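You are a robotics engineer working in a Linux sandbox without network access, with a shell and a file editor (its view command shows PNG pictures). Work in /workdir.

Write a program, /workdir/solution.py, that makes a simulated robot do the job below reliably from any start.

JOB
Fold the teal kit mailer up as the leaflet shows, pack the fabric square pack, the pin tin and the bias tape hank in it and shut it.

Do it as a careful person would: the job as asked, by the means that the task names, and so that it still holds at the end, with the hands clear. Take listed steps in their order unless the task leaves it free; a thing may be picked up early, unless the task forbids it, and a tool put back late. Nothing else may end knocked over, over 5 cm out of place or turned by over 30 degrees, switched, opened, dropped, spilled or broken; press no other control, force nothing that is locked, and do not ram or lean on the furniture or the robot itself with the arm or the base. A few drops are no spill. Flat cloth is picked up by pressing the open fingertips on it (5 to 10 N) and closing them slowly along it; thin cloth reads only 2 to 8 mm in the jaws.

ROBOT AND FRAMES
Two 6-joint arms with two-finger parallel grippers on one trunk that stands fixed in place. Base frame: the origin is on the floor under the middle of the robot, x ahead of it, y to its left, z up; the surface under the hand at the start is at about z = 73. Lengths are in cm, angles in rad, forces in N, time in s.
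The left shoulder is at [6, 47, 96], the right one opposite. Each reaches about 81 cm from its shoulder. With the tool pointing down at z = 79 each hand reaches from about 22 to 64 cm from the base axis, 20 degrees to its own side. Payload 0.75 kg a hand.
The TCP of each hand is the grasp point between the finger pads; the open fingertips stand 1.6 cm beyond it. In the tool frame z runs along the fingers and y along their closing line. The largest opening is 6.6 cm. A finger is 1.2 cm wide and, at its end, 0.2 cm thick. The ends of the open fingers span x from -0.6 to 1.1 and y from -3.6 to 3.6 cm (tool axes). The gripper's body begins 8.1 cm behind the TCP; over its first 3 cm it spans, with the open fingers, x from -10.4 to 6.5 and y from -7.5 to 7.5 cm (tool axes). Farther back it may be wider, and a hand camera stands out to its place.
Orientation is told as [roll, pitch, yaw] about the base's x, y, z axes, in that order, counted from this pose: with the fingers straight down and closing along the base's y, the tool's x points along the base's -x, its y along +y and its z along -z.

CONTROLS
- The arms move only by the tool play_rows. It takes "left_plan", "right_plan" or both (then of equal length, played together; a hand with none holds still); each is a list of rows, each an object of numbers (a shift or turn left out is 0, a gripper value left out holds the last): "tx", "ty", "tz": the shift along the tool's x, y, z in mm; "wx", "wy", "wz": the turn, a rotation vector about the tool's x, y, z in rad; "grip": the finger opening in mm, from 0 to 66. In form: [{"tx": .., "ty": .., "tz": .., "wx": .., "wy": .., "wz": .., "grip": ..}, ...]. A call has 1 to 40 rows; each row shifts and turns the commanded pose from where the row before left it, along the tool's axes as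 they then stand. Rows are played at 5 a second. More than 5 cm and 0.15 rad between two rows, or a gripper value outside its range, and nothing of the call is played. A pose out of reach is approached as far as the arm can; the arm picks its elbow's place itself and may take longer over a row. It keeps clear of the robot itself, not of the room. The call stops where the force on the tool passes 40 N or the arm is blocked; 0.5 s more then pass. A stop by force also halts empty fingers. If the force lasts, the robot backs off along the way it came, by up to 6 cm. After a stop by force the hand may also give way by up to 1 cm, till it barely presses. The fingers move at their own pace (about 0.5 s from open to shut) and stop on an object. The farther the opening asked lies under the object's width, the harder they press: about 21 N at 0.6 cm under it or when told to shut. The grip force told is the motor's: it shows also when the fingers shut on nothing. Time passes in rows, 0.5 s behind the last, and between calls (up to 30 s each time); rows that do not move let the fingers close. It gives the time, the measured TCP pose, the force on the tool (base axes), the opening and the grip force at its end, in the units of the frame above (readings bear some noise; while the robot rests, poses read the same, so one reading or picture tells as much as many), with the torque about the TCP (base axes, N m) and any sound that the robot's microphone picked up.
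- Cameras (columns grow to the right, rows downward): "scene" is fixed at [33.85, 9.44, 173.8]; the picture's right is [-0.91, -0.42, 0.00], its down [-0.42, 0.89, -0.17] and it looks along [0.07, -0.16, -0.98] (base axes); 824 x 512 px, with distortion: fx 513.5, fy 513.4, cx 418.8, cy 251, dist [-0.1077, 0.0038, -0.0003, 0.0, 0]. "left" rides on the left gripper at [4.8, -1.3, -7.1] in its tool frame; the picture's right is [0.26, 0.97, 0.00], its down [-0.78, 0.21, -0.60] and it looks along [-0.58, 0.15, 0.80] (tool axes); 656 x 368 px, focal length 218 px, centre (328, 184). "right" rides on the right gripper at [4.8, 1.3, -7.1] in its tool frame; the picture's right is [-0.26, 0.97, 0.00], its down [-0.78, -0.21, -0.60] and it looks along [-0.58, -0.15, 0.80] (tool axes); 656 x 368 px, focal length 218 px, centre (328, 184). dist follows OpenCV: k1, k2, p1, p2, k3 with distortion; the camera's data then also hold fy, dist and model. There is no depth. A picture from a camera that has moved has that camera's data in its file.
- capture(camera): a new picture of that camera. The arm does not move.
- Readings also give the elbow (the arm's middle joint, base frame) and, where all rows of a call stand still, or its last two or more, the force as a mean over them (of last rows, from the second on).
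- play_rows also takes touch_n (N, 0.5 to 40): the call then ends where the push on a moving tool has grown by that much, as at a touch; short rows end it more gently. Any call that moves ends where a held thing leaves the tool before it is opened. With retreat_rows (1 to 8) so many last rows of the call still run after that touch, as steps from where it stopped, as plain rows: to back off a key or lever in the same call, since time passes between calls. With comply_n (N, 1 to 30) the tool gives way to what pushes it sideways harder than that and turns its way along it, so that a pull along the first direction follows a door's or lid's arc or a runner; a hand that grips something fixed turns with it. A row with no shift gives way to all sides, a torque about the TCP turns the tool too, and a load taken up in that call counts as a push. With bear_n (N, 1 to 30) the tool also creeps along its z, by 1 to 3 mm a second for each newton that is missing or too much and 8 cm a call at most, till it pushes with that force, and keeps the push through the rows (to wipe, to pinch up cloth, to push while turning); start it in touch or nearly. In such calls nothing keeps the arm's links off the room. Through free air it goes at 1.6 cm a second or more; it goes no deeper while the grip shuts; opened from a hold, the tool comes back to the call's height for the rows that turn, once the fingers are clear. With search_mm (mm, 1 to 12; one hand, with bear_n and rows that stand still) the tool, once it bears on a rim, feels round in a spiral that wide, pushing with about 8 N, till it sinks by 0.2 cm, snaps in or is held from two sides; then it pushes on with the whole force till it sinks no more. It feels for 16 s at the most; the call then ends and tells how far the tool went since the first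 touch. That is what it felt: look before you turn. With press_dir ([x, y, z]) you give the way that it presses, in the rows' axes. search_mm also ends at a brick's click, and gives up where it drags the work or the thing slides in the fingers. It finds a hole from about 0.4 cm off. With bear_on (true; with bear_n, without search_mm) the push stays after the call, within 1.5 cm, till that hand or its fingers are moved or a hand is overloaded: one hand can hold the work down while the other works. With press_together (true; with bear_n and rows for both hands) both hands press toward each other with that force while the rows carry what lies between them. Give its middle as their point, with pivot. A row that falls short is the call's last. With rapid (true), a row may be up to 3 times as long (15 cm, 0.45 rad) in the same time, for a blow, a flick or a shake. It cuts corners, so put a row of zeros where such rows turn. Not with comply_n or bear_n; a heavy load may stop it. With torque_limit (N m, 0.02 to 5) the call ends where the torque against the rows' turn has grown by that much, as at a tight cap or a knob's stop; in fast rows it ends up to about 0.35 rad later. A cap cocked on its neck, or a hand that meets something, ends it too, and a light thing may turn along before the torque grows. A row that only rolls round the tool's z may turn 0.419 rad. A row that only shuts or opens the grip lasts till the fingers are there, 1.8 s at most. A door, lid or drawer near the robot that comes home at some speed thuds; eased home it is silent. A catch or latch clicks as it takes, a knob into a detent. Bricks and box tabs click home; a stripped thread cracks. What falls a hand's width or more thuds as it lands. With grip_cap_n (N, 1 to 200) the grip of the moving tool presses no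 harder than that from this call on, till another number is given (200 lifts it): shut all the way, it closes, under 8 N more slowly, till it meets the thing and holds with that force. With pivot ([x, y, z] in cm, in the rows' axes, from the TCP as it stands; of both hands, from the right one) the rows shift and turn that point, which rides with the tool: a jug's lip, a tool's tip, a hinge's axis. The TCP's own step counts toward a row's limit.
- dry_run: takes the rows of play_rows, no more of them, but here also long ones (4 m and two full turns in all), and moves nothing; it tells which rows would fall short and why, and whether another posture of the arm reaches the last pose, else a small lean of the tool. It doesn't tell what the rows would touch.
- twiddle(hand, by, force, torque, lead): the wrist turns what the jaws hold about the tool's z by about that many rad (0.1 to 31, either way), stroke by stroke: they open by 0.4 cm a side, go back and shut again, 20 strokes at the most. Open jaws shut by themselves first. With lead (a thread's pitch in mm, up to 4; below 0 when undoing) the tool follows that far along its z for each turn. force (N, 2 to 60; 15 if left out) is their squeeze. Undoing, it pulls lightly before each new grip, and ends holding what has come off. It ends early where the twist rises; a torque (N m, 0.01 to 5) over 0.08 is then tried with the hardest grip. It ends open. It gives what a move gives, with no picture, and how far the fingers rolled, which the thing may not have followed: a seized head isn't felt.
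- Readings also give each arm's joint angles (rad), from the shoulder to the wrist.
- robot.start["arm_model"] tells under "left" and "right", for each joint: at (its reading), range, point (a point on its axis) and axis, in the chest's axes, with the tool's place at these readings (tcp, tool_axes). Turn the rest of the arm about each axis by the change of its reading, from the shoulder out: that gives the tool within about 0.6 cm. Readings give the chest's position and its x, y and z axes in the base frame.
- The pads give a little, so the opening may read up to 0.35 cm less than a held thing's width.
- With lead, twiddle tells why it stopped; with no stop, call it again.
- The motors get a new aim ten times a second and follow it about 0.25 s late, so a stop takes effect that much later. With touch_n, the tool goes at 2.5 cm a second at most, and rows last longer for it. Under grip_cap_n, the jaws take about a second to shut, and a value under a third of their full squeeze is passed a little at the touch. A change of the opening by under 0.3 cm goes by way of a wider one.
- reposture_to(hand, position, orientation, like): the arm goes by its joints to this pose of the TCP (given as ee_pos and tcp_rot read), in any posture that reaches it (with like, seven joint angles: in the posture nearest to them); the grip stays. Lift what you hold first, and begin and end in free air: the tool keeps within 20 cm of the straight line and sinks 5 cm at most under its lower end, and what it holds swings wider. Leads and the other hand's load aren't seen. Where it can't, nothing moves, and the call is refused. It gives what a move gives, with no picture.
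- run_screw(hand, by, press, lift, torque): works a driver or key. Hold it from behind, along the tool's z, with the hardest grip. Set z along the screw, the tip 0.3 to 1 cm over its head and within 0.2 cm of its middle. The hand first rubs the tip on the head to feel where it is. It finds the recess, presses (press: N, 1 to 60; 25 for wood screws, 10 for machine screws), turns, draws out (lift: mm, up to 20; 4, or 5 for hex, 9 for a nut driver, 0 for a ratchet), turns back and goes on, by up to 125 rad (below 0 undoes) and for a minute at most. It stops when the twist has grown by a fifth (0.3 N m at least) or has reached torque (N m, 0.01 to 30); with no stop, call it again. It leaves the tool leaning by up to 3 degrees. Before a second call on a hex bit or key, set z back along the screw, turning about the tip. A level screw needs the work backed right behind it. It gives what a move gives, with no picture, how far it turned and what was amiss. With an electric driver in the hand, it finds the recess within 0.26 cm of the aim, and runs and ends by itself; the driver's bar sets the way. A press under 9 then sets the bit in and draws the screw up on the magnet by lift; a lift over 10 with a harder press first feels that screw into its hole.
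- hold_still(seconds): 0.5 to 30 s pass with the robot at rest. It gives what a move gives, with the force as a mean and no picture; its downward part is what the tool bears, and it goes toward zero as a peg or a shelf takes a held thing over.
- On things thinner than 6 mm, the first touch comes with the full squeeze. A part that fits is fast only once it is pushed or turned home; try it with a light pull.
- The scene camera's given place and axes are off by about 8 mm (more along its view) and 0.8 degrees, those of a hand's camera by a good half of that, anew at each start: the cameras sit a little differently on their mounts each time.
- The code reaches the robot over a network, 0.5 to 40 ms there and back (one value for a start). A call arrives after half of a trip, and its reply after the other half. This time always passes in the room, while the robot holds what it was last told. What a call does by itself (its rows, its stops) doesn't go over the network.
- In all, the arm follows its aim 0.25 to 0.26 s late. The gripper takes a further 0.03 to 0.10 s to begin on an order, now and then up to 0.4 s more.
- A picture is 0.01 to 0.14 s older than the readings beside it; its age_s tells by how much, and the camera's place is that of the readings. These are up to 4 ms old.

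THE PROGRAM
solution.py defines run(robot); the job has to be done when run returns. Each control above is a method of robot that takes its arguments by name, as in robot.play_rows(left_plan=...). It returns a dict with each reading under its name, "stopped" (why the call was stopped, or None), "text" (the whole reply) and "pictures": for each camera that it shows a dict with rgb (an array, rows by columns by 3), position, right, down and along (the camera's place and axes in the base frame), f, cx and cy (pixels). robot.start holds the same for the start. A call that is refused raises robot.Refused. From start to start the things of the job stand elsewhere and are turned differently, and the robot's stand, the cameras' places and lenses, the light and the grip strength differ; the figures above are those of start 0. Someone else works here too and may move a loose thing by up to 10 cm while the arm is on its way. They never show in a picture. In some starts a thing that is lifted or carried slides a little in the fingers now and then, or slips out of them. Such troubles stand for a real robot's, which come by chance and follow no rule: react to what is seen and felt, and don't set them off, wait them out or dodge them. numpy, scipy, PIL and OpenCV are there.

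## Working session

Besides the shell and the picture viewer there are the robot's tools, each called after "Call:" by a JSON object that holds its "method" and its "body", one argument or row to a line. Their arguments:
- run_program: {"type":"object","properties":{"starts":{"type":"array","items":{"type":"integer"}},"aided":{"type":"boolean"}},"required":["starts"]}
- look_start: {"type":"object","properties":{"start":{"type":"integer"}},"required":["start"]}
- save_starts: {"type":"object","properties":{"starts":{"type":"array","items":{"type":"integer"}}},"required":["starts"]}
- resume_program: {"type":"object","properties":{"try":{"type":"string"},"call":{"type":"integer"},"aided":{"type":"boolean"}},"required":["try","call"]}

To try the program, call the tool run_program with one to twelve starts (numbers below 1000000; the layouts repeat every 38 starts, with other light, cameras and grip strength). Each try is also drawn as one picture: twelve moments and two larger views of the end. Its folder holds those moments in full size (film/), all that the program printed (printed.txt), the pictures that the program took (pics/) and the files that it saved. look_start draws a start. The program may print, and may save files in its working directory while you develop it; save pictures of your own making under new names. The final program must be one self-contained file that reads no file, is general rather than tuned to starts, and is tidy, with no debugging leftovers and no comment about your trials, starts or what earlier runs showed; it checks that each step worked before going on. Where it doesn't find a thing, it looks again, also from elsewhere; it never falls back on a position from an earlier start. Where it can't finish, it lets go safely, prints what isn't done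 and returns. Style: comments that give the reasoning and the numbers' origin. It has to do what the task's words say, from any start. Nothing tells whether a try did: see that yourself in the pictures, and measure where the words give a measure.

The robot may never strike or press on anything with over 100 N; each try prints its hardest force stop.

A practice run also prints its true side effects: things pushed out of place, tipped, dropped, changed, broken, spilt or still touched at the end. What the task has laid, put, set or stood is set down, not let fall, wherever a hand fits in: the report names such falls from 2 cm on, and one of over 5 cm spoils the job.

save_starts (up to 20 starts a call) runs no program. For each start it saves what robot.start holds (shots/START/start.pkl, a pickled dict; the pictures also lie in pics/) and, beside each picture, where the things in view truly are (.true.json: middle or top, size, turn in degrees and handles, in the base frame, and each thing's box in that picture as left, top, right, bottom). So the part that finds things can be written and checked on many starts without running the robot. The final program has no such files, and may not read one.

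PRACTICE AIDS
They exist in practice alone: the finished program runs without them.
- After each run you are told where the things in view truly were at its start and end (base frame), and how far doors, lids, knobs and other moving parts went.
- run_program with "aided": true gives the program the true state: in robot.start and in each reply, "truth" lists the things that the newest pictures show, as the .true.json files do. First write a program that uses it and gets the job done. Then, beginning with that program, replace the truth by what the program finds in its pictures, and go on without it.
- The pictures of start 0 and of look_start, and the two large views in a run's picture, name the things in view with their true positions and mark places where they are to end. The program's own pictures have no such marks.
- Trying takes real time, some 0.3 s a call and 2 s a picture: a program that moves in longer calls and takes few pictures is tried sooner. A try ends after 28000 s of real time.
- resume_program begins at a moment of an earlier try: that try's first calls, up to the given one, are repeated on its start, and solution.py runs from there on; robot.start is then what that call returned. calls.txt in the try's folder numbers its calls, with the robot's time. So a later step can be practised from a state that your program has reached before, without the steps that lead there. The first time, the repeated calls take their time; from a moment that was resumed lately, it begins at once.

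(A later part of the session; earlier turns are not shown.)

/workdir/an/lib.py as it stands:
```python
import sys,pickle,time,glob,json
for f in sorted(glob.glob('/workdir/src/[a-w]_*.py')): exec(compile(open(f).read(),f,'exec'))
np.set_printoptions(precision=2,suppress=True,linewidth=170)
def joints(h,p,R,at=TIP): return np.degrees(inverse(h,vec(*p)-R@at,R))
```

```bash
cd /workdir; cat src/e_plan.py src/f_rig.py src/w_tmp.py src/x_dev.py exp/common.py build.py
```

```text
# ---------------------------------------------------------------- keeping clear

def hand_spheres(side, grip):
    """The hand as spheres in its tool frame: x, y, z, radius, the room that each is to keep, and its finger.
    The sizes are those of the gripper's outline in the pictures."""
    spheres = []
    for sign in (1, -1):
        for depth in (.5, 1.5, 2.6, 4, 5.6, 7.5):
            radius, half_width = .1 + .2 * min(depth, 6.5), .5 + .34 * min(depth, 6.5)
            spheres += [(TIP[0] + k * (half_width - radius), sign * (grip / 2 + radius), TIP[2] - depth,
                         radius, .3, sign) for k in (-1, 0, 1)]
    spheres += [(x, y, -8.9, 1.8, 1.2, 0) for x in (-1.2, 1.6) for y in (-6, -3, 0, 3, 6)]  # the fingers' rail
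    spheres += [(4.7, -1.3 * SIDES[side], -8.2, 2, 1, 0),                                     # the camera
                (-8.5, 0, -11.8, 3.3, 1, 0), (-4.5, 0, -12.3, 1.9, 1, 0)]                    # the empty mount
    spheres += [(0, 0, z, 3.4, 1, 0) for z in (-13, -17, -21)]                               # the wrist
    return np.array(spheres)


def arm_spheres(side, tcp, axes, grip):
    """The hand's and the forearm's spheres in the base frame, and the joint angles."""
    joints = inverse(side, tcp, axes)
    elbow, wrist = forward(side, joints)[2][2:4]
    hand = hand_spheres(side, grip)
    hand[:, :3] = tcp + hand[:, :3] @ axes.T
    return np.vstack([hand, [(*(wrist + k * (elbow - wrist)), 3.5, 1, 0) for k in (.2, .4, .6)]]), joints


class Block:
    """An upright box that the hands and the mailer keep clear of."""

    def __init__(self, middle, half, yaw=0.):
        self.middle, self.half, self.axes = vec(*middle), vec(*half), turn(Z, yaw)

    def distance(self, points):
        beyond = np.abs((points - self.middle) @ self.axes) - self.half
        return np.linalg.norm(np.maximum(beyond, 0), axis=-1) + np.minimum(beyond.max(-1), 0)


PLATE = Block((0, 0, 81), (18, 60, 2))  # the board that carries the arms
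RIM_NORMALS = np.array([np.resize(p.normals, (10, 3)) for p in PANELS])
RIM_OFFSETS = np.array([np.resize((p.corners * p.normals).sum(1), 10) for p in PANELS])


def panel_distances(placed, points):
    """From each panel to each point."""
    flat = (points - placed[1][:, None]) @ placed[0]
    beyond = (RIM_NORMALS @ flat.transpose(0, 2, 1) - RIM_OFFSETS[..., None]).max(1)
    return np.hypot(np.maximum(beyond, 0), flat[..., 2] - CARD / 2) - CARD / 2


class Planner:
    """Turns the hand at each waypoint, and shifts the loose ones, till it is clear of everything and in reach."""

    def __init__(self, side, frame, angles, blocks, other=None):
        self.side, self.frame, self.angles, self.blocks, self.other = side, frame, angles, blocks, other

    def misfit(self, way, placed, change):
        """By how much each sphere (cm) and each joint (0.1 rad) lacks room."""
        origin, basis = self.frame
        axes = basis @ spin(change[:3]) @ way.axes
        tcp = origin + basis @ (way.point + 10 * change[3:]) - axes @ way.at
        spheres, joints = arm_spheres(self.side, tcp, axes, way.grip)
        centres, (radius, room, finger) = spheres[:, :3], spheres[:, 3:].T
        distances = np.min([panel_distances(state, centres) for state in placed], 0)
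        working = (finger != 0) & (finger * way.at[1] >= 0)
        distances[np.ix_([INDEX[name] for name in way.touching], working)] = np.inf
        nearest = np.min([distances.min(0), centres[:, 2] - TABLE_Z, *(b.distance(centres) for b in self.blocks)], 0)
        if self.other is not None:
            apart = cdist(centres, self.other[:, :3]) - self.other[:, 3] - 1
            nearest = np.minimum(nearest, apart.min(1))
        lack = (radius + room - nearest) * (way.loose or np.linalg.norm(centres - tcp - axes @ way.at, axis=1) > 1)
        stretch = np.linalg.norm(tcp - HAND * axes[:, 2] - shoulder(self.side)) - LONGEST_SPAN
        limits = 10 * (JOINT_RESERVE - np.minimum(joints - JOINT_LOW, JOINT_HIGH - joints))
        return np.maximum(np.r_[lack, limits, stretch], 0)

    def refine(self, ways, sweep=(), rounds=12):
        """Damped Gauss-Newton over all waypoints. Returns the new ones and the lack that remains.
        sweep lists more states of the creases that all of them must be clear of."""
        swept = [place_panels(*self.frame, with_folds(self.angles, folds)) for folds in sweep]
        placed = [[place_panels(*self.frame, with_folds(self.angles, way.folds))] + swept for way in ways]
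        count = len(ways)
        # Two penalties keep the change small and even: on itself and on its steps from one waypoint to the next.
        firmness = np.ravel([[30 / way.slack] * 3 + [1 if way.loose else 1e3] * 3 for way in ways])
        steps = np.kron(np.diff(np.eye(count), axis=0), np.diag([3.] * 3 + [1.] * 3))
        prior = np.diag(firmness ** 2) + steps.T @ steps

        def misfits(changes):
            return np.array([self.misfit(*k) for k in zip(ways, placed, changes.reshape(-1, 6))])

        changes, damping = np.zeros(6 * count), 3.
        lack = misfits(changes)
        for _ in range(rounds):
            normal, gradient = prior.copy(), prior @ changes
            for i in np.flatnonzero(lack.any(1)):
                part = slice(6 * i, 6 * i + (6 if ways[i].loose else 3))
                slopes = np.array([self.misfit(ways[i], placed[i], changes[6 * i:6 * i + 6] + nudge) - lack[i]
                                   for nudge in .003 * np.eye(6)[:part.stop - part.start]]) / .003
                normal[part, part] += slopes @ slopes.T
                gradient[part] += slopes @ lack[i]
            for _ in range(4):
                tried = changes - np.linalg.solve(normal + damping * np.eye(len(normal)), gradient)
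                tried_lack = misfits(tried)
                gain = (lack ** 2).sum() + changes @ prior @ changes - (tried_lack ** 2).sum() - tried @ prior @ tried
                damping *= .5 if gain > 0 else 5
                if gain > 0:
                    changes, lack = tried, tried_lack
                    break
            if gain < .003:
                break
        return [way.but(point=way.point + 10 * change[3:], axes=spin(change[:3]) @ way.axes)
                for way, change in zip(ways, changes.reshape(-1, 6))], lack


def with_folds(angles, folds):
    angles = angles.copy()
    for name, angle in folds.items():
        angles[INDEX[name]] = angle
    return angles


class Rig:
    """Both arms and the cameras. Waypoints are in the mailer's frame as last seen."""

    def __init__(self, robot):
        self.robot, self.reply, self.tracker = robot, robot.start, Tracker()
        self.arms = {side: Arm(side, robot.start, self.tracker) for side in SIDES}
        self.blocks, self.lack, self.clicks = [PLATE], None, 0

    chunk = 40

    def take(self, reply):
        self.reply = reply
        self.clicks += sum(line.count('click') for line in reply['text'].splitlines() if 'heard' in line)
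        for side, arm in self.arms.items():
            arm.read = read_joints(side, reply)
        return reply

    def play(self, paths, step=3., free=False, frame=None, **options):
        """Move the hands along their waypoints together. Returns whether they got through.
        free says that they end in free air, where any miss is an error of the believed aim."""
        frame = frame or self.tracker.frame()
        steps = {side: self.arms[side].expand(ways, frame, step) for side, ways in paths.items()}
        done, count = 0, max(map(len, steps.values()))
        while done < count:
            plans = {side + '_plan': [self.arms[side].row(*todo[min(k, len(todo) - 1)])
                                      for k in range(done, min(count, done + 40))] for side, todo in steps.items()}
            reply = self.take(self.robot.play_rows(**plans, **options))
            short = [side for side in paths if f'{side} hand out of reach' in reply['text']]
            for side in SIDES if reply['stopped'] else short:  # the controller starts anew from where the arm is
                self.arms[side].aim = self.arms[side].read
            if reply['stopped'] and 'left the tool' in reply['stopped']:
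                # A panel that slides between the fingers sets this off. Go on, and let a holding hand press again.
                done += max(1, int(re.search(r'stopped in row (\d+)', reply['text'] + 'stopped in row 1')[1]) - 1)
                count = max(count, done + 1)
                steps = {**{side: [(*arm.pose(), arm.grip, arm.push)] for side, arm in self.arms.items()}, **steps}
            elif reply['stopped'] or short:
                for side in SIDES if reply['stopped'] else short:
                    self.arms[side].relax()
                return False
            else:
                done += 40
        if free:
            for arm in (self.arms[side] for side in paths):
                far = np.linalg.norm(arm.error()) > .6
                arm.aim = arm.aim + (1 if far else .6) * (arm.read - arm.goal)
        return True

    def move(self, side, *ways, **options):
        return self.play({side: ways}, **options)

    def swing(self, side, way, frame=None):
        """Waypoints straight to way that turn the wrist's joints evenly, clear of their limits and of a flip."""
        arm, (origin, basis) = self.arms[side], frame or self.tracker.frame()
        tcp, axes = arm.pose()
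        start, goal_axes = basis.T @ (tcp + axes @ way.at - origin), basis @ way.axes
        first = inverse(side, tcp, axes)
        last = inverse(side, origin + basis @ way.point - goal_axes @ way.at, goal_axes)
        count = int(np.ceil(max(.1, np.abs(last - first)[3:].max()) / .45))
        return [Way(start + share * (way.point - start), basis.T @ forward(side, first + share * (last - first))[1],
                    way.grip, way.at) for share in np.arange(1, count + 1) / count]

    def travel(self, side, way, *after, frame=None):
        return self.move(side, *self.swing(side, way, frame), *after, frame=frame, free=True)

    def joints(self, side, way):
        origin, basis = self.tracker.frame()
        return inverse(side, origin + basis @ (way.point - way.axes @ way.at), basis @ way.axes)

    def spheres(self, side, ways=None):
        """The room that an arm takes up now, or all along these waypoints."""
        if ways is None:
            return arm_spheres(side, *self.arms[side].pose(), self.arms[side].grip)[0]
        origin, basis = self.tracker.frame()
        return np.vstack([arm_spheres(side, origin + basis @ (way.point - way.axes @ way.at), basis @ way.axes,
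                                      way.grip)[0] for way in ways])

    def plan(self, side, ways, other=None, sweep=()):
        """These waypoints, made clear of the room, the mailer and the spheres of the other arm."""
        planner = Planner(side, self.tracker.frame(), self.tracker.angles(), self.blocks, other)
        ways, self.lack = planner.refine(ways, sweep)
        return ways

    def reach(self, side, way, *after, make_room=True):
        """Go to a waypoint through free air: up and back, over the walls, and down along the fingers."""
        if make_room and not self.arms[OTHER[side]].push.any():
            self.park(OTHER[side])
        arm, (start, axes) = self.arms[side], self.where(side, way.at, meant=True)
        first, last, basis = inverse(side, *arm.pose()), self.joints(side, way), self.tracker.frame()[1]
        length = np.linalg.norm(way.point - start) + 6 * np.abs(last - first)[3:].max()
        corners = [start, start + min(length / 4, 6) * unit(Z - axes[:, 2]),
                   way.point + min(length / 4, 6) * unit(Z - way.axes[:, 2]), way.point]
        ways = []
        for share in np.linspace(0, 1, 4 + int(length / 3))[1:]:
            # Turning the wrist's joints evenly keeps them clear of their limits and of a flip.
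            turned = np.clip((share - .12) / .76, 0, 1)
            ways.append(Way([np.interp(share, (0, .2, .8, 1), k) for k in zip(*corners)],
                            basis.T @ forward(side, first + turned * (last - first))[1],
                            arm.grip if share < .3 else way.grip, way.at, loose=True))
        ends = [ways[0].but(point=start, axes=axes, loose=False, slack=.1), way.but(slack=.1)]
        ways = self.plan(side, [ends[0], *ways[:-1], ends[1]], self.spheres(OTHER[side]))
        return self.move(side, *ways[1:], *after, free=True)

    def park(self, side):
        """Out of the other arm's way and of the scene camera's view of the mailer."""
        (origin, basis), place = self.tracker.frame(), vec(30, 40 * SIDES[side], 96)
        if np.linalg.norm(self.arms[side].pose()[0] - place) > 4:
            self.reach(side, Way(basis.T @ (place - origin), basis.T @ attitude(), OPEN), make_room=False)

    def where(self, side, at=TIP, meant=False):
        """A tool point and the tool's axes in the mailer's frame."""
        arm, (origin, basis) = self.arms[side], self.tracker.frame()
        tcp, axes = arm.pose(arm.goal if meant else arm.read)
        return basis.T @ (tcp + axes @ at - origin), basis.T @ axes

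    def width(self, side):
        return self.reply[side + '_grip_width']

    def view(self, camera):
        return View(camera, {**self.reply, **self.robot.capture(camera=camera)})

    def look(self, camera):
        return self.tracker.update(self.view(camera))



BASE = (np.zeros(3), np.eye(3))
def calibrate(rig):
    T = rig.tracker
    v = View('scene', rig.robot.start); T.search_pose(v, np.arange(-45, 46, 3)); T.update(v)
    for h in ('right', 'left'): T.update(View(h, rig.robot.start))
    park = {h: Way((30, 40 * s if s < 0 else 30, 96), attitude(), OPEN) for h, s in SIDES.items()}
    rig.play({h: [w] for h, w in park.items()}, frame=BASE, free=True); rig.look('scene')
    c = T.frame()[0]
    for h, s in (('right', -1), ('left', 1)):
        for p, a in (((2, 12, 11), (0, 0, 35)), ((6, 10, 7), (70, 0, 10)), ((4, 14, 6), (-80, -10, 35)), ((3, 14, 6), (0, 15, 0))):
            R = attitude(a[0] * s, a[1], a[2] * s); q = c + vec(*p) * [1, s, 1]
            while joint_margin(h, q - R @ TIP, R) < .1 and np.linalg.norm((q - shoulder(h))[:2]) > 45: q = q + unit((shoulder(h) - q) * [1, 1, 0])
            rig.travel(h, Way(q, R), frame=BASE); rig.look(h)
        rig.travel(h, park[h], frame=BASE)
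# ================= development only
import pickle, base64, zlib
np.set_printoptions(precision=2, suppress=True, linewidth=200)
def abbr(n): return ''.join(w[0] for w in n.split()).upper()
class Counter:
    def __init__(s, robot): s.r = robot; s.n = 0; s.start = robot.start; s.Refused = robot.Refused; s.log = []
    def __getattr__(s, k):
        def f(**kw):
            s.n += 1; r = getattr(s.r, k)(**kw); return r
        return f
class Dev(Rig):
    verbose = strict = True
    def __init__(s, robot):
        super().__init__(Counter(robot)); s.last_tr = {}; s.views = []; s.saved = {}
        if CHECKPOINT:
            s.robot.n, s.tracker.state, s.tracker.cov, arms, extra = pickle.loads(zlib.decompress(base64.b64decode(CHECKPOINT)))
            for h in SIDES: s.arms[h].__dict__.update(arms[h])
            s.__dict__.update(extra)
    def take(s, r):
        return super().take(r)
    def mark(s, name=''):
        if name: print('==', name, 'call', s.robot.n)
        extra = {k: v for k, v in s.__dict__.items() if k not in ('robot', 'reply', 'tracker', 'arms', 'last_tr', 'views', 'saved', 'verbose', 'lack', 'blocks')}
        s.saved[s.robot.n] = base64.b64encode(zlib.compress(pickle.dumps((s.robot.n, s.tracker.state, s.tracker.cov, {h: {k: v for k, v in a.__dict__.items() if k != 'tracker'} for h, a in s.arms.items()}, extra)))).decode()
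    def dump(s):
        pickle.dump(s.saved, open('marks.pkl', 'wb')); pickle.dump(s.views, open('views.pkl', 'wb'))
    def tr(s, r, full=False):
        o = ''
        for t in r.get('truth') or []:
            n = t['name'].replace('teal kit mailer', '').strip()
            if 'now' in t:
                n = abbr(n.replace('lid wing', 'wing').replace('outer wall', 'outer').replace('inner wall', 'inner').replace('wall top', 'top').replace(' wall', ''))
                if abs(t['now'] - s.last_tr.get(n, 0)) > 1.5 or (full and abs(t['now']) > 1.5): o += f"{n}={t['now']:.0f} "; s.last_tr[n] = t['now']
            elif n == '':
                b = vec(*t['centre'], (t['yaw'] + 270) % 360 - 180, t['tilt'])
                if full or np.abs((b - s.last_tr.get('box', 0)) * [1, 1, 1, .15, .15]).max() > .16: o += f"|{b[0]:.1f} {b[1]:.1f} {b[2] - 73.1:.1f} y{b[3]:.0f} t{b[4]:.0f}| "; s.last_tr['box'] = b
        return o
    def play(s, paths, *a, **kw):
        ok = super().play(paths, *a, **kw); r = s.reply; B = s.tracker.frame()[1]
        notes = [l[:150] for l in r['text'].split('\n') if not any(k in l for k in ('ee_pos', 'tcp_rot', 'ft_force', 'moment', 'grip_w', 'finger_f', 'joint angles', 'joints allow', 'elbow:', 'chest', 'mean force', 'stops so far')) and not l.startswith('t: ')]
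        if s.verbose or notes or not ok:
            for h, w in paths.items():
                at = w[-1].at; f = lambda v, n=1: ','.join(f'{k:.{n}f}' for k in v)
                print(s.robot.n, h[0], f(s.where(h, at)[0]), 'e', f(B.T @ s.arms[h].error(at)), 'F', f(B.T @ vec(*r[h + '_ft_force']), 0), f"g{r[h + '_grip_width']:.2f}", *(['H', f(B.T @ vec(*r[OTHER[h] + '_ft_force']), 0)] if s.arms[OTHER[h]].push.any() else []), *notes, s.tr(r)); notes = []
        s.mark()
        if not ok and s.strict: raise Unfinished('short')
        return ok
    def plan(s, *a, **k):
        w = super().plan(*a, **k); report(s, w); return w
    def view(s, cam):
        s.reply = {**s.reply, **s.robot.capture(camera=cam)}; v = View(cam, s.reply); s.views.append((s.robot.n, cam, {k: x for k, x in v.data.items() if k != 'rgb'}, {k: x for k, x in s.reply.items() if k != 'pictures'}, s.tracker.state.copy(), s.tracker.cov.astype(np.float32))); return v
    def est(s): return ' '.join(f"{abbr(p.name)}={s.tracker.angle(p.name):.0f}" + (f"~{s.tracker.doubt(p.name):.0f}" if s.tracker.doubt(p.name) > 3 else '') for p in PANELS[1:] if abs(s.tracker.angle(p.name)) > 1.5)
    def look(s, cam, *a, **kw):
        r = super().look(cam, *a, **kw)
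        if s.verbose: print(s.robot.n, 'look', cam[0], r[0], f'{r[1]:.2f}', s.tracker.pose().round(1), s.est(), '/', s.tr(s.reply, True))
        s.mark(); return r
    def cheat(s):
        """hinge angles from the truth"""
        for p in PANELS[1:]:
            a = truth_angle(s, p.name)
            if a is not None and abs(a - s.tracker.angle(p.name)) > 2: s.tracker.expect(p.name, a, 2)
def run(robot):
    rig = Dev(robot)
    try: experiment(rig)
    except Unfinished as e: print('UNFINISHED', e)
    finally: rig.dump()
def truth_angle(rig, name):
    for t in rig.reply.get('truth') or []:
        if 'now' in t and t['name'].replace('teal kit mailer', '').strip().replace('lid wing', 'wing').replace('outer wall', 'outer').replace('inner wall', 'inner').replace('wall top', 'top').replace(' wall', '') == name: return t['now']

PARTS = ['f+'] * 18 + ['f-'] * 18 + ['rail'] * 10 + ['cam', 'mount', 'stalk'] + ['wrist'] * 3 + ['arm'] * 3 + ['j%d' % k for k in range(1, 7)] + ['span']
def report(rig, ways):
    L = rig.lack
    if L.max() > .6 and len(ways) > 1:
        o = {}
        for i, j in zip(*np.nonzero(L > .6)): o[PARTS[j]] = max(o.get(PARTS[j], (0,)), (L[i, j], i))
        print('   lack', *[f'{k}:{x:.1f}@{i}/{len(L)}' for k, (x, i) in o.items()])
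def see(rig, shift=.4, yaw=2):
    rig.cheat(); rig.tracker.loosen(shift, yaw); rig.look('scene')
def park(rig, side): rig.park(side)
"""build.py exp [run call]: solution.py = library + dev hooks + experiment"""
import sys,glob,pickle
src=''.join(open(f).read() for f in sorted(glob.glob('/workdir/src/[a-w]_*.py')))
cp=''
if len(sys.argv)>2:
    cp=pickle.load(open(glob.glob(f'/workdir/runs/{sys.argv[2]}*')[0]+'/marks.pkl','rb'))[int(sys.argv[3])]
src+=f'CHECKPOINT = {cp!r}\n'+open('/workdir/src/x_dev.py').read()+open('/workdir/exp/common.py').read()+open(f'/workdir/exp/{sys.argv[1]}.py').read()
compile(src,'s','exec'); open('/workdir/solution.py','w').write(src)
```

```bash
cd /workdir; cat src/g_fold.py
```

```text
# ---------------------------------------------------------------- fingers on panels

WIDE = 6.2  # an opening that leaves the fingers room to give either way


def finger(sign, grip):
    """The end of one finger's pad; with sign 0, the middle between both."""
    return TIP + Y * sign * grip / 2


def tip_drop(axes):
    """How far the lowest corner of a fingertip, 1.2 by 0.2 cm, lies under its middle."""
    return .55 * abs(axes[2, 0]) + .2 * abs(axes[2, 1])


def rest_after(peak):
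    """Where a crease comes to rest after being bent to this angle, as measured on ears and walls."""
    return max(0., .6 * (peak - 16.5))


def between(first, last, step):
    return np.linspace(first, last, 2 + int(abs(last - first) / step))


def spot(rig, name, flat, folds={}):
    """A point of a panel and the panel's axes in the mailer's frame, with some creases changed."""
    rotations, shifts = place_panels(np.zeros(3), np.eye(3), with_folds(rig.tracker.angles(), folds))
    return rotations[INDEX[name]] @ vec(*flat) + shifts[INDEX[name]], rotations[INDEX[name]]


def drawn_back(way, distance):
    return way.but(point=way.point - distance * way.axes[:, 2], push=(0, 0, 0))


def graze(rig, way, name, flat, gap=0.):
    """The waypoint whose working finger, with its tip over this point of a panel, lies against its outer face."""
    point, axes = spot(rig, name, (*flat, 0), way.folds)
    depth = np.arange(0, 6.6, .1)[:, None]
    outline = np.vstack([np.hstack([k * (.55 + .34 * depth), sign * (.2 + .4 * depth), -depth])
                         for k in (1, -1) for sign in ((np.sign(way.at[1]), 0) if way.at[1] else (1, -1))])
    outline = outline @ way.axes.T @ axes
    over = ((outline + (*flat, 0)) @ RIM_NORMALS[INDEX[name]].T - RIM_OFFSETS[INDEX[name]]).max(1) < 0
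    aside = unit(axes[:, 2] - (axes[:, 2] @ way.axes[:, 2]) * way.axes[:, 2])
    return way.but(point=point - outline[over | (np.tile(depth[:, 0], 4) == 0), 2].max() * axes[:, 2] - gap * aside)


def push_ways(rig, side, name, table, driven=None, grip=SHUT, sign=0):
    """A fingertip goes behind a panel, takes it round to a peak angle and lets it come back: two lists of waypoints.
    Each row of the table gives an angle of the driven crease, the point of the panel, and the hand's attitude."""
    driven, table = driven or name, np.array(table, float)
    start, peak = rig.tracker.angle(driven), table[-1, 0]
    rest = max(start, rest_after(peak))
    out = [(start, 1.), *((angle, 0.) for angle in between(start, peak, 12))]
    steps = [*out, *((angle, 0.) for angle in between(peak, rest, 20)[1:]), (rest, 1.)]
    rows = [[np.interp(angle, table[:, 0], column) for column in table.T[1:]] for angle, _ in steps]
    ways = [Way((0, 0, 0), attitude(*row[2:]), grip, finger(sign, grip), folds={driven: angle}, touching=(name,))
            for (angle, _), row in zip(steps, rows)]
    for planned in (False, True):
        ways = rig.plan(side, ways, rig.spheres(OTHER[side])) if planned else ways
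        ways = [graze(rig, way, name, row[:2], gap) for way, row, (_, gap) in zip(ways, rows, steps)]
    return [drawn_back(ways[0], 4), *ways[:len(out)]], [*ways[len(out):], drawn_back(ways[-1], 5)]


def bend(rig, side, out, back, seconds):
    """Card creeps: a crease that is held at its peak for a while springs back less."""
    rig.reach(side, out[0])
    for first in range(1, len(out), rig.chunk):
        rig.move(side, *out[first:first + rig.chunk], step=1.2)
    rig.take(rig.robot.hold_still(seconds=seconds))
    rig.move(side, *back, step=1.2, free=True)


def let_go(rig, side, grip=None, distance=3.):
    point, axes = rig.where(side, meant=True)
    rig.move(side, Way(point), *[Way(point, grip=grip)] * 3, Way(point - distance * axes[:, 2]), step=1.2, free=True)


def lift(rig, side, name, along, upright, width, tilt=52):
    """Raise a panel that lies flat or nearly so. One fingertip presses just behind the crease, the other finger
    closes on the panel's cut edge, and the hand tilts about the crease. Friction takes the edge along."""
    panel, start = PANELS[INDEX[name]], rig.tracker.angle(name)
    ajar = start > 10
    setback = min(.4, (OPEN - width * cosd(start)) / 2 - .05)
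    span = width * cosd(start) + setback + .15 * ajar
    # On a flat panel the outer tip must reach down to the table; an edge that is ajar stands higher on its pad.
    level = 0. if ajar else -np.degrees(CARD / span)
    point = panel.hinge + along * np.abs(panel.axis) - setback * panel.outward + (CARD / 2 + tip_drop(upright)) * Z
    inner, opening = -np.sign(upright[:, 1] @ panel.outward), min(OPEN, span + .5)
    down = Way(point, turn(panel.axis, level) @ upright, opening, finger(inner, opening))
    rig.reach(side, drawn_back(down, 2 + width * sind(start)), drawn_back(down, .8))
    rig.look(side)
    rig.move(side, drawn_back(down, .5), free=True)
    rig.move(side, down, down.but(push=-16 * Z), step=.4)
    for cap in (9, 12, 15):  # the tips' own friction may stall the jaws short of the edge
        rig.move(side, *[down.but(push=-16 * Z, grip=SHUT)] * 5, grip_cap_n=cap + 3 * ajar)
        if rig.width(side) < span + .1:
            break
    at = finger(inner, rig.width(side))
    pivot = rig.where(side, at, meant=True)[0]
    back = rest_after(start + tilt) - start + 5
    rig.move(side, *[Way(pivot, turn(panel.axis, angle) @ upright, SHUT, at, -16 * Z)
                     for angle in (*between(level, tilt, 5), *between(tilt, back, 10))], grip_cap_n=9 + 3 * ajar)
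    end = Way(pivot, grip=OPEN, at=finger(inner, OPEN), axes=turn(panel.axis, back) @ upright)
    rig.move(side, drawn_back(end, .3), drawn_back(end, .3), drawn_back(end, 5), grip_cap_n=200, free=True)


def moved_with(rig, way, pose):
    """Where a waypoint gets to, in the mailer's present frame, if it rides with the mailer to this pose."""
    origin, basis = rig.tracker.frame()
    rotation = basis.T @ turn(Z, pose[2])
    return way.but(point=basis.T @ (vec(*pose[:2], origin[2]) - origin) + rotation @ way.point, axes=rotation @ way.axes)


def carry(rig, side, pose, press):
    """Slide the mailer to a pose by a hand that has hold of it. It slips a little, so look and go on."""
    for _ in range(4):
        start = rig.tracker.pose()
        way = Way(*rig.where(side, meant=True), push=-press * Z)
        rig.move(side, *[moved_with(rig, way, start + share * (pose - start)) for share in np.linspace(0, 1, 7)[1:]], step=1)
        rig.tracker.state[Tracker.POSE.start + np.array([0, 1, 5])] = start + .85 * (pose - start)
        rig.tracker.loosen(.3 + .15 * np.linalg.norm((pose - start)[:2]), 2 + .3 * abs(pose - start)[2])
        rig.look('scene')
        if np.all(np.abs(rig.tracker.pose() - pose) < (.5, .5, 2.5)):
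            break


def drag(rig, pose):
    """The pads grip the card better than the table does, so two fingertips on the base take the blank along."""
    way = Way((0, -3, CARD), attitude(0, 0, 0), WIDE)
    rig.reach('right', drawn_back(way, 1))
    rig.move('right', way, way.but(push=-10 * Z), step=.5)
    carry(rig, 'right', vec(*pose), 10)
    let_go(rig, 'right')


def hold_down(rig, u, v, grip):
    """Two left fingertips press the blank on the table."""
    axes = attitude(90, 0, 31)
    way = Way((u, v, CARD + tip_drop(axes)), axes, grip)
    rig.reach('left', drawn_back(way, 5), drawn_back(way, 1))
    rig.move('left', way, way.but(push=-18 * Z), step=.5)


def wall_grip(side):
    s = SIDES[side]
    return Way((-5.65, 3 * s, 3.6), attitude(-90 * s, 0, 30 * s), SHUT, push=-8 * Z, folds={'front': 90}, touching=('front',))


def hold_wall(rig, side):
    """Pinch the front wall from above. That holds the mailer down and still, and keeps the wall upright."""
    way = wall_grip(side)
    fork = way.but(point=way.point - 2.5 * cosd(rig.tracker.angle('front')) * X, grip=4., push=(0, 0, 0))
    rig.reach(side, drawn_back(fork, 5.5))
    rig.move(side, fork, *[way.but(grip=grip, push=(0, 0, 0)) for grip in (2.5, 1.2, SHUT, SHUT)], way, step=1.2)


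def on_wing(rig, side, back, wing, slant, grip=SHUT, out=3.3, below=0., lid=0.):
    """The hand along a wing, with the end of its rear finger so far out from the wing's crease and below its middle plane."""
    s = SIDES[side]
    point, axes = spot(rig, f'{side} wing', (16.8 + out / 2, s * (8.2 + out), CARD / 2 - below),
                       {'back': back, 'lid': lid, f'{side} wing': wing})
    return Way(point, axes @ turn(Z, -s * slant) @ attitude(180, 0, 90 * s), grip, finger(-s, grip))


def swing_lid(rig, peak, seconds):
    """The back wall has no free edge, so the right hand pinches the raised wing and takes wall and lid up as one."""
    start, wing = rig.tracker.angle('back'), rig.tracker.angle('right wing')
    way = partial(on_wing, rig, 'right', slant=10 if start < 15 else 30)

    def carried(back):  # level with the table the hand must lean down to the wing, and past upright up to it
        return way(back, np.interp(back, (0, 70, 135), (35, 15, -5)))

    if start < 15:
        flat, wing = way(0, 35, grip=OPEN), 35
        rig.reach('right', flat.but(point=(18.5, -16, 3)))
        rig.move('right', *(flat.but(point=(18.5, v, .35)) for v in (-15, -11.6)),
                 *(way(1, wing, grip=grip, below=.25 * grip) for grip in (5, 3.5, 2, 1)), step=1)
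    else:
        rig.reach('right', way(start, wing, grip=4, out=8, below=2))
        rig.move('right', *(way(start, wing, grip=grip, below=grip / 2) for grip in (4, 2)), step=1.2)
    rest = rest_after(peak) + 5
    rig.move('right', *[way(start + 1, wing)] * 3)
    rig.move('right', *map(carried, between(start + 5, peak, 7)), step=1.5)
    rig.take(rig.robot.hold_still(seconds=seconds))
    rig.move('right', *map(carried, between(peak, rest, 10)), step=2)
    rig.tracker.expect('back', rest, 6)
    let_go(rig, 'right', 4, 5)


def hold_lid(rig, side, upright=92):
    """Pinch wing and lid together and stand the back wall upright. That keeps the back ears low, under the rolls."""
    start, wing = rig.tracker.angle('back'), rig.tracker.angle(f'{side} wing')
    way, below = partial(on_wing, rig, side, slant=22), 2.5 - 2.5 * sind(wing)
    rig.reach(side, way(start, 0, grip=5, out=8, below=below))
    rig.move(side, way(start, 0, grip=5, out=-1, below=below), way(start, 0, grip=2.5, out=-1, below=below / 2),
             *(way(back, 0, out=-1) for back in (start, start, *between(start, upright, 6))), step=1.2)
    rig.move(side, way(upright, 0, out=-1).but(push=-8 * Z))
    rig.tracker.expect('back', upright - 4, 3)


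def front_wall_ways(rig):
    return push_ways(rig, 'right', 'front', [(35, -10.9, -2.5, 90, 0, -10), (90, -10.3, -2.5, 90, -5, -10),
                                             (154, -10.3, -2.5, 90, -18, -10)], grip=3.6, sign=1)


def ear_ways(rig, side, wall):
    s = SIDES[side]
    if wall == 'front':
        table = [(0, -9, 13, -90, -8, 35), (70, -9, 13, -70, -5, 35), (150, -9, 13, -35, 8, 35)]
    else:
        table = [(0, 6.7, 13.1, -90, 27, 35), (50, 6.7, 13.1, -70, 18, 35), (80, 7.5, 13.1, -55, 0, 38), (135, 7.7, 13.1, -55, -22, 35)]
    return push_ways(rig, side, f'{side} {wall} ear', [(a, u, s * v, s * yaw, du, s * dv) for a, u, v, yaw, du, dv in table])


# ---------------------------------------------------------------- the rolled side walls

class Roll:
    """The side flap is a chain of three panels: outer wall, top strip and inner wall."""

    def __init__(self, rig, side):
        self.rig, self.side, self.s = rig, side, SIDES[side]
        self.names = tuple(f'{side} {part}' for part in ('outer', 'top', 'inner'))

    def angles(self):
        return [self.rig.tracker.angle(name) for name in self.names]

    def expect(self, angles, spread):
        for name, angle in zip(self.names, angles):
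            self.rig.tracker.expect(name, angle, spread)

    def axes(self, lean):
        """Leaning outward. Near upright the hand slants forward, to keep its camera mount in front of the lid."""
        return turn(X, -self.s * lean) @ turn(Y, np.interp(lean, (-3, 16), (-21, -7))) @ attitude()

    def way(self, angles, distance, lean, grip, sign=0, height=0.):
        """A fingertip at this distance down the inner wall and this height off its middle plane."""
        folds = dict(zip(self.names, angles))
        point = spot(self.rig, self.names[2], (-.4, self.s * (16.4 + distance), CARD / 2 + height), folds)[0]
        return Way(point, self.axes(lean), grip, finger(sign, grip), folds=folds, touching=self.names)

    def raise_ways(self, peak=88):
        """Pinch the inner wall and carry the outer wall up by it."""
        outer, top, inner = self.angles()
        start, rest = max(38, outer + top + inner), rest_after(peak) + 5

        def pinched(angle, grip=SHUT, distance=3.6):
            total = max(start, np.interp(angle, (0, 50, 88), (38, 70, 86)))
            return self.way((angle, 0, total - angle), distance, 90 - total, grip)

        fork = self.way((outer, top, inner), 4, 90 - start, 3.4, self.s, -1.2)
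        return ([drawn_back(fork, 4), fork, *(pinched(outer + 3, grip) for grip in (2, 1, SHUT, SHUT)),
                 *map(pinched, between(outer + 8, peak, 10))],
                [*map(pinched, between(peak, rest, 15)), *[pinched(rest, 3.)] * 2, pinched(rest, 3., 8.5)])

    def pressing(self, angles, distance, lean, press=0., gap=0.):
        """The back of the shut fingers on the inner wall's back."""
        way = graze(self.rig, self.way(angles, distance, lean, SHUT), self.names[2], (-.4, self.s * (16.4 + distance)), gap)
        return way.but(push=press * vec(0, -.5 * self.s, -1))

    def crease_ways(self):
        """The strip's crease is still stiff. The fingers' backs lay the inner wall level and drag the strip over."""
        now = self.angles()
        out = [self.pressing(*row) for row in (
            (now, 1.7, 52, 0, 2), (now, 1.7, 52, 0, .3), ((68, 0, 27), 1.6, 56), ((87, 3, 40), 1.5, 60, 1),
            ((90, 15, 60), 1.5, 62, 2), ((90, 25, 72), 1.5, 62, 5), ((90, 55, 45), 1.5, 62, 10), ((90, 88, 12), 1.5, 62, 14))]
        return out, [self.pressing(*row) for row in (((88, 55, 40), 1.5, 62), ((70, 52, 35), 1.5, 56), ((50, 50, 30), 1.5, 52, 0, 2))]

    def fork(self, angles, distance, lean, along, room):
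        """One fingertip on the inner wall's back, the other finger this far behind the outer wall."""
        way = graze(self.rig, self.way(angles, distance, lean, WIDE, -self.s), self.names[2], (along, self.s * (16.4 + distance)))
        corners = [spot(self.rig, name, (0, self.s * v, CARD / 2), way.folds)[0]
                   for name, v in zip(self.names, (9.3, 15.65, 16.4))]
        profile = (np.vstack([np.linspace(*corners[:2], 60), corners[2]]) - way.point) * [0, 1, 1]
        widths = self.s * profile[profile @ way.axes[:, 2] < 0] @ way.axes[:, 1]
        grip = widths.max(initial=0) + CARD / 2 + room
        return way.but(grip=grip, at=finger(-self.s, grip))

    def close_ways(self):
        outer = self.angles()[0] + 6
        return [self.fork(*row) for row in (
            ((outer, 60, 100 - outer), 4, 50, -2.6, .7), ((72, 60, 42), 3.7, 40, -2.6, 0), ((90, 60, 42), 3.2, 27, -2.6, .1),
            ((90, 72, 55), 3, 16, -2.6, .1), ((90, 80, 72), 3.3, 6, -2.4, .1), ((90, 84, 76), 4.4, -2, -1.6, .1),
            ((90, 85, 80), 5.2, -5, -.9, .1))]

    def squeezed(self, lean=-5):
        """Both walls between the fingers, the inner fingertip low."""
        opening = 1.05 - 5.1 * sind(lean)
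        return Way((-.9, self.s * (8.35 + opening / 2), 1.4), self.axes(lean), SHUT, folds=dict(zip(self.names, (90, 80, 100))), touching=self.names)
```

```bash
cd /workdir; for f in e26 e29 e30 e31; do echo "#### $f"; cat exp/$f.py; done; cat an/box.txt; cat an/tw.py; wc -l an/twin.py
```

```text
#### e26
def lifts(rig, name, *a, goal=26, **k):
    for n in range(3):
        if rig.tracker.angle(name) > goal: break
        lift(rig, 'right', name, *a, **k); see(rig); rig.cheat()
def steps(rig, side, ways, n):
    for k in range(0, len(ways), n): rig.move(side, *ways[k:k + n], step=1.2)
def say(rig, name):
    v = rig.verbose; rig.verbose = True; see(rig); rig.cheat(); rig.verbose = v; rig.mark(name)
def experiment(rig):
    R, L = 'right', 'left'; rig.cheat(); rig.verbose = False
    lifts(rig, 'right inner', 0, attitude(), 5.97)
    hold_down(rig, -2, 6, 4.); swing_lid(rig, 78, 5)
    park(rig, R); carry(rig, L, vec(36.5, -15, 0), 14); let_go(rig, L); say(rig, 'dragged')
    hold_down(rig, 0, 15.3, WIDE); swing_lid(rig, 146, 20); say(rig, 'back')
    bend(rig, R, *front_wall_ways(rig), 20); let_go(rig, L); park(rig, L); say(rig, 'front')
    hold_wall(rig, R); say(rig, 'held')
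    for wall in ('back', 'front'): bend(rig, L, *ear_ways(rig, L, wall), 8); say(rig, wall)
    let_go(rig, R, 4, 6); hold_wall(rig, L)
    for wall in ('back', 'front'): bend(rig, R, *ear_ways(rig, R, wall), 8)
    say(rig, 'ears'); rig.verbose = True; rig.chunk = 4
    roll = Roll(rig, R); out, back = roll.raise_ways(); rig.plan(R, out, rig.spheres(L)); bend(rig, R, out, back, 8); say(rig, 'raised')
    ways = roll.roll_ways(); rig.plan(R, ways, rig.spheres(L)); rig.reach(R, drawn_back(ways[0], 3)); steps(rig, R, ways, 1)
    rig.look(R); rig.move(R, *[ways[-1].but(grip=SHUT)] * 4); rig.look(R)
#### e29
def steps(rig, side, ways, n):
    for k in range(0, len(ways), n): rig.move(side, *ways[k:k + n], step=1.2)
def lid_way(rig, side, back, lid=0, press=10): return on_wing(rig, side, back, 0, 22, out=-1, lid=lid).but(push=-press * Z)
def do_roll(rig, side):
    roll, H = Roll(rig, side), OTHER[side]
    out, back = roll.crease_ways(); rig.plan(side, out, rig.spheres(H)); rig.reach(side, out[0]); rig.look(side); out, back = roll.crease_ways(); steps(rig, side, out[1:-3], 2)
    rig.move(H, lid_way(rig, H, 92))
    steps(rig, side, out[-3:], 1); rig.take(rig.robot.hold_still(seconds=8)); rig.move(side, *back, step=1.2, free=True); roll.expect((50, 54, 40), 4); rig.look(side)
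    rig.move(H, lid_way(rig, H, 93, -14, 14), step=1); see(rig); rig.cheat()
    ways = roll.close_ways(); rig.plan(side, ways, rig.spheres(H)); rig.reach(side, drawn_back(ways[0], 4.5)); steps(rig, side, ways[:5], 2)
    rig.move(H, lid_way(rig, H, 100, -17), step=.3); steps(rig, side, ways[5:], 2)
    clicks = rig.clicks; rig.move(side, *[roll.squeezed()] * 4)
    miss = (rig.where(side)[0] - roll.squeezed().point) * Y
    for lean in (-5, -8, -11, -14):
        w = roll.squeezed(lean); rig.move(side, w.but(point=w.point + miss, push=-18 * Z))
        if rig.clicks > clicks: break
    roll.expect((90, 80, 100), 1)
    w = roll.squeezed(lean); w = w.but(point=w.point + miss, grip=4); rig.move(side, w, w, w.but(axes=roll.axes(-2)), step=1)
def experiment(rig):
    R, L = 'right', 'left'; rig.cheat(); rig.chunk = 4; roll = Roll(rig, R); roll.expect((90, 80, 100), 1)
    out, back = Roll(rig, L).raise_ways(); rig.plan(L, out, rig.spheres(R)); bend(rig, L, out, back, 5); Roll(rig, L).expect((46, 0, 21), 4); rig.look(L); see(rig); rig.cheat()
    do_roll(rig, L); p = rig.where(L, meant=True)[0]; rig.move(L, Way(p + vec(-1, .5, 7)), free=True); let_go(rig, R, 4, 6); park(rig, L); park(rig, R); see(rig)
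#### e30
def both(rig, make, rows, n=1, **k):
    for i in range(0, len(rows), n): rig.play({h: [make(h, *r) for r in rows[i:i + n]] for h in SIDES}, step=1.2, **k)
def over_wing(rig, side, wing, lid, grip=SHUT, back=0.):
    s = SIDES[side]; lean = np.interp(wing, (50, 95), (0, 12))
    folds = {'lid': lid, f'{side} wing': wing}
    gap = max(grip, CARD + 2.3 * sind(lean))
    point, axes = spot(rig, f'{side} wing', (19, s * 11.3, -max(grip - 1, 0) / 2), folds)
    # tool z toward the lid's hinge, x (camera) outward along the wing
    local = turn(Y, lean) @ turn(Z, s * 20) @ np.array([[0, 0, -1.], [s, 0, 0], [0, -s, 0]])
    return drawn_back(Way(point, axes @ local, grip, finger(s, gap), folds=folds, touching=(f'{side} wing',)), back)
def tuck_ways(rig, side):
    s = SIDES[side]
    return push_ways(rig, side, 'tuck', [(0, 27.3, -s * 1, -90 * s, 25, 40 * s), (60, 27.3, -s * 1, -90 * s, -10, 40 * s), (108, 27.3, -s * 1, -90 * s, -40, 40 * s)])
def at_wing(rig, side, out, h, grip):
    s = SIDES[side]
    point, axes = spot(rig, 'lid', (18.3, s * (8.2 + out), CARD / 2 + h))
    return Way(point, axes @ turn(Z, -s * 22) @ attitude(180, 0, 90 * s), grip, finger(s, grip))
def experiment(rig):
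    R, L = 'right', 'left'; rig.cheat(); T = rig.tracker; T.expect('back', 87.5, 1); T.expect('lid', -1.5, 1); lid = T.angle('lid')
    f = partial(over_wing, rig)
    for h in SIDES:
        rig.plan(h, [f(h, w, l) for w, l in ((0, 0), (30, 0), (60, 0), (96, 0))]); rig.reach(h, f(h, T.angle(f'{h} wing'), lid, 4, 6), make_room=False)
    both(rig, f, [(3, lid, 4), (3, lid, 2), (3, lid), (3, lid)], 4)
    both(rig, f, [(w, lid) for w in (15, 30, 45, 60, 72, 84, 96)], 2); rig.mark('wings in')
    rig.take(rig.robot.hold_still(seconds=10))
    both(rig, f, [(80, lid), (60, lid), (55, lid, 3), (55, lid, 3)], 4)
    both(rig, f, [(55, lid, 3, 7)]); see(rig); rig.cheat()
    f = partial(at_wing, rig)
    for h in SIDES: rig.reach(h, f(h, 8, 3, 3.8), make_room=False)
    both(rig, f, [(3, 3, 3.8), (1.5, 3, 3.8), (0, 3, 3.8), (-1.5, 3, 3.8), (-3, 3, 3.8), (-3.3, 2.2, 2.6), (-3.5, 1.2, 1.5), (-3.5, .6, 0), (-3.5, .6, 0)])
    rig.take(rig.robot.hold_still(seconds=15))
    both(rig, f, [(-3, 3.2, 3.8), (0, 3.2, 3.8), (5, 3.2, 3.8)], 3); see(rig)
    rig.take(rig.robot.hold_still(seconds=20)); see(rig)
#### e31
def steps(rig, side, ways, n):
    for k in range(0, len(ways), n): rig.move(side, *ways[k:k + n], step=1.2)
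def both(rig, make, rows, n=1, **k):
    for i in range(0, len(rows), n): rig.play({h: [make(h, *r) for r in rows[i:i + n]] for h in SIDES}, step=1.2, **k)
def over_wing(rig, side, wing, lid, grip=SHUT, back=0., shift=0., lean=None):
    s = SIDES[side]; lean = np.interp(wing, (50, 95), (0, 10)) if lean is None else lean
    folds = {'lid': lid, f'{side} wing': wing}
    gap = max(grip, CARD + 2 * sind(lean))
    point, axes = spot(rig, f'{side} wing', (19, s * 11.6, -max(grip - 1, 0) / 2), folds)
    local = turn(Y, lean) @ turn(Z, s * 20) @ np.array([[0, 0, -1.], [s, 0, 0], [0, -s, 0]])
    return drawn_back(Way(point + shift * vec(1, .8, 0), axes @ local, grip, finger(s, gap), folds=folds, touching=(f'{side} wing',)), back)
def on_roll(rig, side):
    s = SIDES[side]; axes = attitude(-90 * s, 0, 52 * s)
    return Way((-1, s * 8.6, 6.7 + tip_drop(axes)), axes, 5.6)
def on_tuck(rig, lid, tuck, d, gap=0., grip=4.4):
    """front fingertip on the tuck; the rear one comes to lie on the lid"""
    folds = {'lid': lid, 'tuck': tuck}
    front = spot(rig, 'tuck', (23.05 + d, 0, -gap), folds)[0]
    rear = np.array([spot(rig, 'lid', (23.05 - k, 0, -gap - .1), folds)[0] for k in np.arange(.5, 6, .1)])
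    rear = rear[np.abs(np.linalg.norm(rear - front, axis=1) - grip).argmin()] - front
    lean = max(22, np.degrees(np.arctan2(rear[2], rear[0])))
    axes = turn(Y, -lean) @ attitude(-90, 0, 0)
    normal = spot(rig, 'tuck', (0, 0, 0), folds)[1][:, 2]
    return Way(front - normal * .55 * abs(axes[:, 0] @ normal), axes, grip, finger(-1, grip), folds=folds, touching=('tuck', 'lid'))
def beside_tuck(rig, lid, tuck, grip=SHUT, back=0.):
    folds = {'lid': lid, 'tuck': tuck}
    point, axes = spot(rig, 'tuck', (26.3, -6.1, CARD / 2), folds)
    return drawn_back(Way(point, axes @ np.array([[1., 0, 0], [0, 0, 1], [0, -1, 0]]), grip, folds=folds, touching=('tuck',)), back)
def experiment(rig):
    R, L = 'right', 'left'; rig.cheat(); T = rig.tracker
    if not hasattr(rig, 'snap'): T.expect('back', 87.5, 1); T.expect('lid', -1.5, 1); rig.snap = lambda: 0
    f = partial(over_wing, rig); lid = T.angle('lid')
    for h in SIDES:
        rig.plan(h, [f(h, w, l) for w, l in ((0, 0), (30, 0), (60, 0), (96, 0), (96, 45))]); rig.reach(h, f(h, T.angle(f'{h} wing'), lid, 4, 6), make_room=False)
    both(rig, f, [(3, lid, 4), (3, lid, 2), (3, lid), (3, lid)], 4)
    both(rig, f, [(w, lid) for w in (15, 30, 45, 60, 72, 84, 94)], 7)
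    both(rig, f, [(94, lid, SHUT, 0, 7)]); T.state[T.POSE.start:T.POSE.start + 2] += 7 * (T.frame()[1] @ vec(1, .8, 0))[:2]; rig.mark('wings')
    both(rig, f, [(94, l) for l in (10, 20, 30, 38)] + [(92, 45)], 2); rig.snap()
    T.expect('lid', 44, 3); T.expect('left wing', 90, 1); T.expect('right wing', 89, 1)
    def leave(h, lean):
        w = f(h, 90, 45, 1.2, 3.3, lean=lean); return [w, w.but(point=w.point + vec(0, 5 * SIDES[h], 0))]
    rig.play({R: [f(R, 91, 45, 1.2)] * 2 + leave(R, 10), L: [f(L, 91, 45, lean=8), f(L, 91, 45, lean=5), f(L, 91, 45, lean=2), f(L, 91, 45, lean=0)]}, step=1.2); rig.mark('right free')
    g = partial(beside_tuck, rig); lid = T.angle('lid')
    rig.plan(R, [g(lid, 0), g(72, 0), g(48, 85)], rig.spheres(L)); rig.reach(R, g(lid, 0, 4, 5), make_room=False); rig.look(R); lid, t = T.angle('lid'), T.angle('tuck')
    rig.move(R, g(lid, t, 4), g(lid, t, 2), g(lid, t), g(lid, t), step=1.2); rig.mark('pinched')
    rig.move(L, *[f(L, 90, 45, 1.2, lean=0)] * 3, *leave(L, 0), step=1.2); way = on_roll(rig, L); rig.plan(L, [way, way], rig.spheres(R))
    rig.travel(L, drawn_back(way, 6), drawn_back(way, 1)); rig.look(L); way = on_roll(rig, L); rig.move(L, way, way.but(push=-14 * Z), step=.5); rig.mark('held')
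    steps(rig, R, [g(l, 0) for l in (54, 63, 72)], 3); rig.take(rig.robot.hold_still(seconds=10))
    steps(rig, R, [g(*r) for r in ((64, 10), (56, 25), (50, 40), (48, 55), (48, 70), (48, 85))], 2); rig.take(rig.robot.hold_still(seconds=10))
    rig.move(R, g(48, 70), g(48, 52), *[g(48, 50, 2)] * 3, g(48, 50, 2, 5), step=1.2, free=True); T.expect('lid', 48, 4); T.expect('tuck', 50, 5); rig.look(R); rig.cheat(); rig.mark('bent')
    lid, t = T.angle('lid'), T.angle('tuck'); rig.reach(R, on_tuck(rig, lid, t, 4.8, 3), make_room=False); rig.look(R); rig.cheat(); lid, t = T.angle('lid'), T.angle('tuck')
    ways = [on_tuck(rig, *r) for r in ((lid, t, 4.8), (lid, 65, 4.7), (48, 80, 4.4), (49, 95, 4), (52, 108, 3.6), (58, 108, 3.4), (63, 105, 3.3), (68, 101, 3.2))]
    rig.plan(R, ways, rig.spheres(L)); steps(rig, R, ways, 1); rig.look(R); rig.snap()
    rig.move(R, on_tuck(rig, 68, 101, 3.2, .2, 5.5), drawn_back(on_tuck(rig, 68, 101, 3.2, .2, 5.5), 4), free=True); rig.look(R); rig.mark('entered'); lid = truth_angle(rig, 'lid') or 68
    top = lambda l, gap=0, press=0: Way(spot(rig, 'lid', (21.3, 0, -gap - .3), {'lid': l})[0], attitude(-90, -20, 0), SHUT, push=-press * Z)
    rig.move(R, top(lid, 3), free=True); steps(rig, R, [top(lid), top(75), top(80), top(85), top(90), top(90, 0, 6), top(90, 0, 12)], 1); rig.look(R)
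    rig.take(rig.robot.hold_still(seconds=10)); rig.move(R, top(90, 6), free=True); let_go(rig, L); T.expect('lid', 88, 5); T.expect('tuck', 88, 3); rig.park(R); rig.park(L); see(rig); rig.take(rig.robot.hold_still(seconds=30)); see(rig)
'front':85,'back':88,'right outer':89,'right top':79,'right inner':100,'left outer':89,'left top':79,'left inner':100,'right front ear':89,'right back ear':89,'left front ear':89,'left back ear':89
import sys
exec(open('twin.py').read())
exec(open('../exp/common.py').read()); exec(open(f'../exp/{sys.argv[1]}.py').read())
if len(sys.argv)>4: PAR.update(eval(sys.argv[4]))
t0=time.time(); rig=Twin(eval(sys.argv[2]) if len(sys.argv)>2 else (33,-14,0),eval(sys.argv[3]) if len(sys.argv)>3 else {})
try: experiment(rig)
finally: rig.snap(); rig.save(); print('%.0f s'%(time.time()-t0))
137 an/twin.py
```

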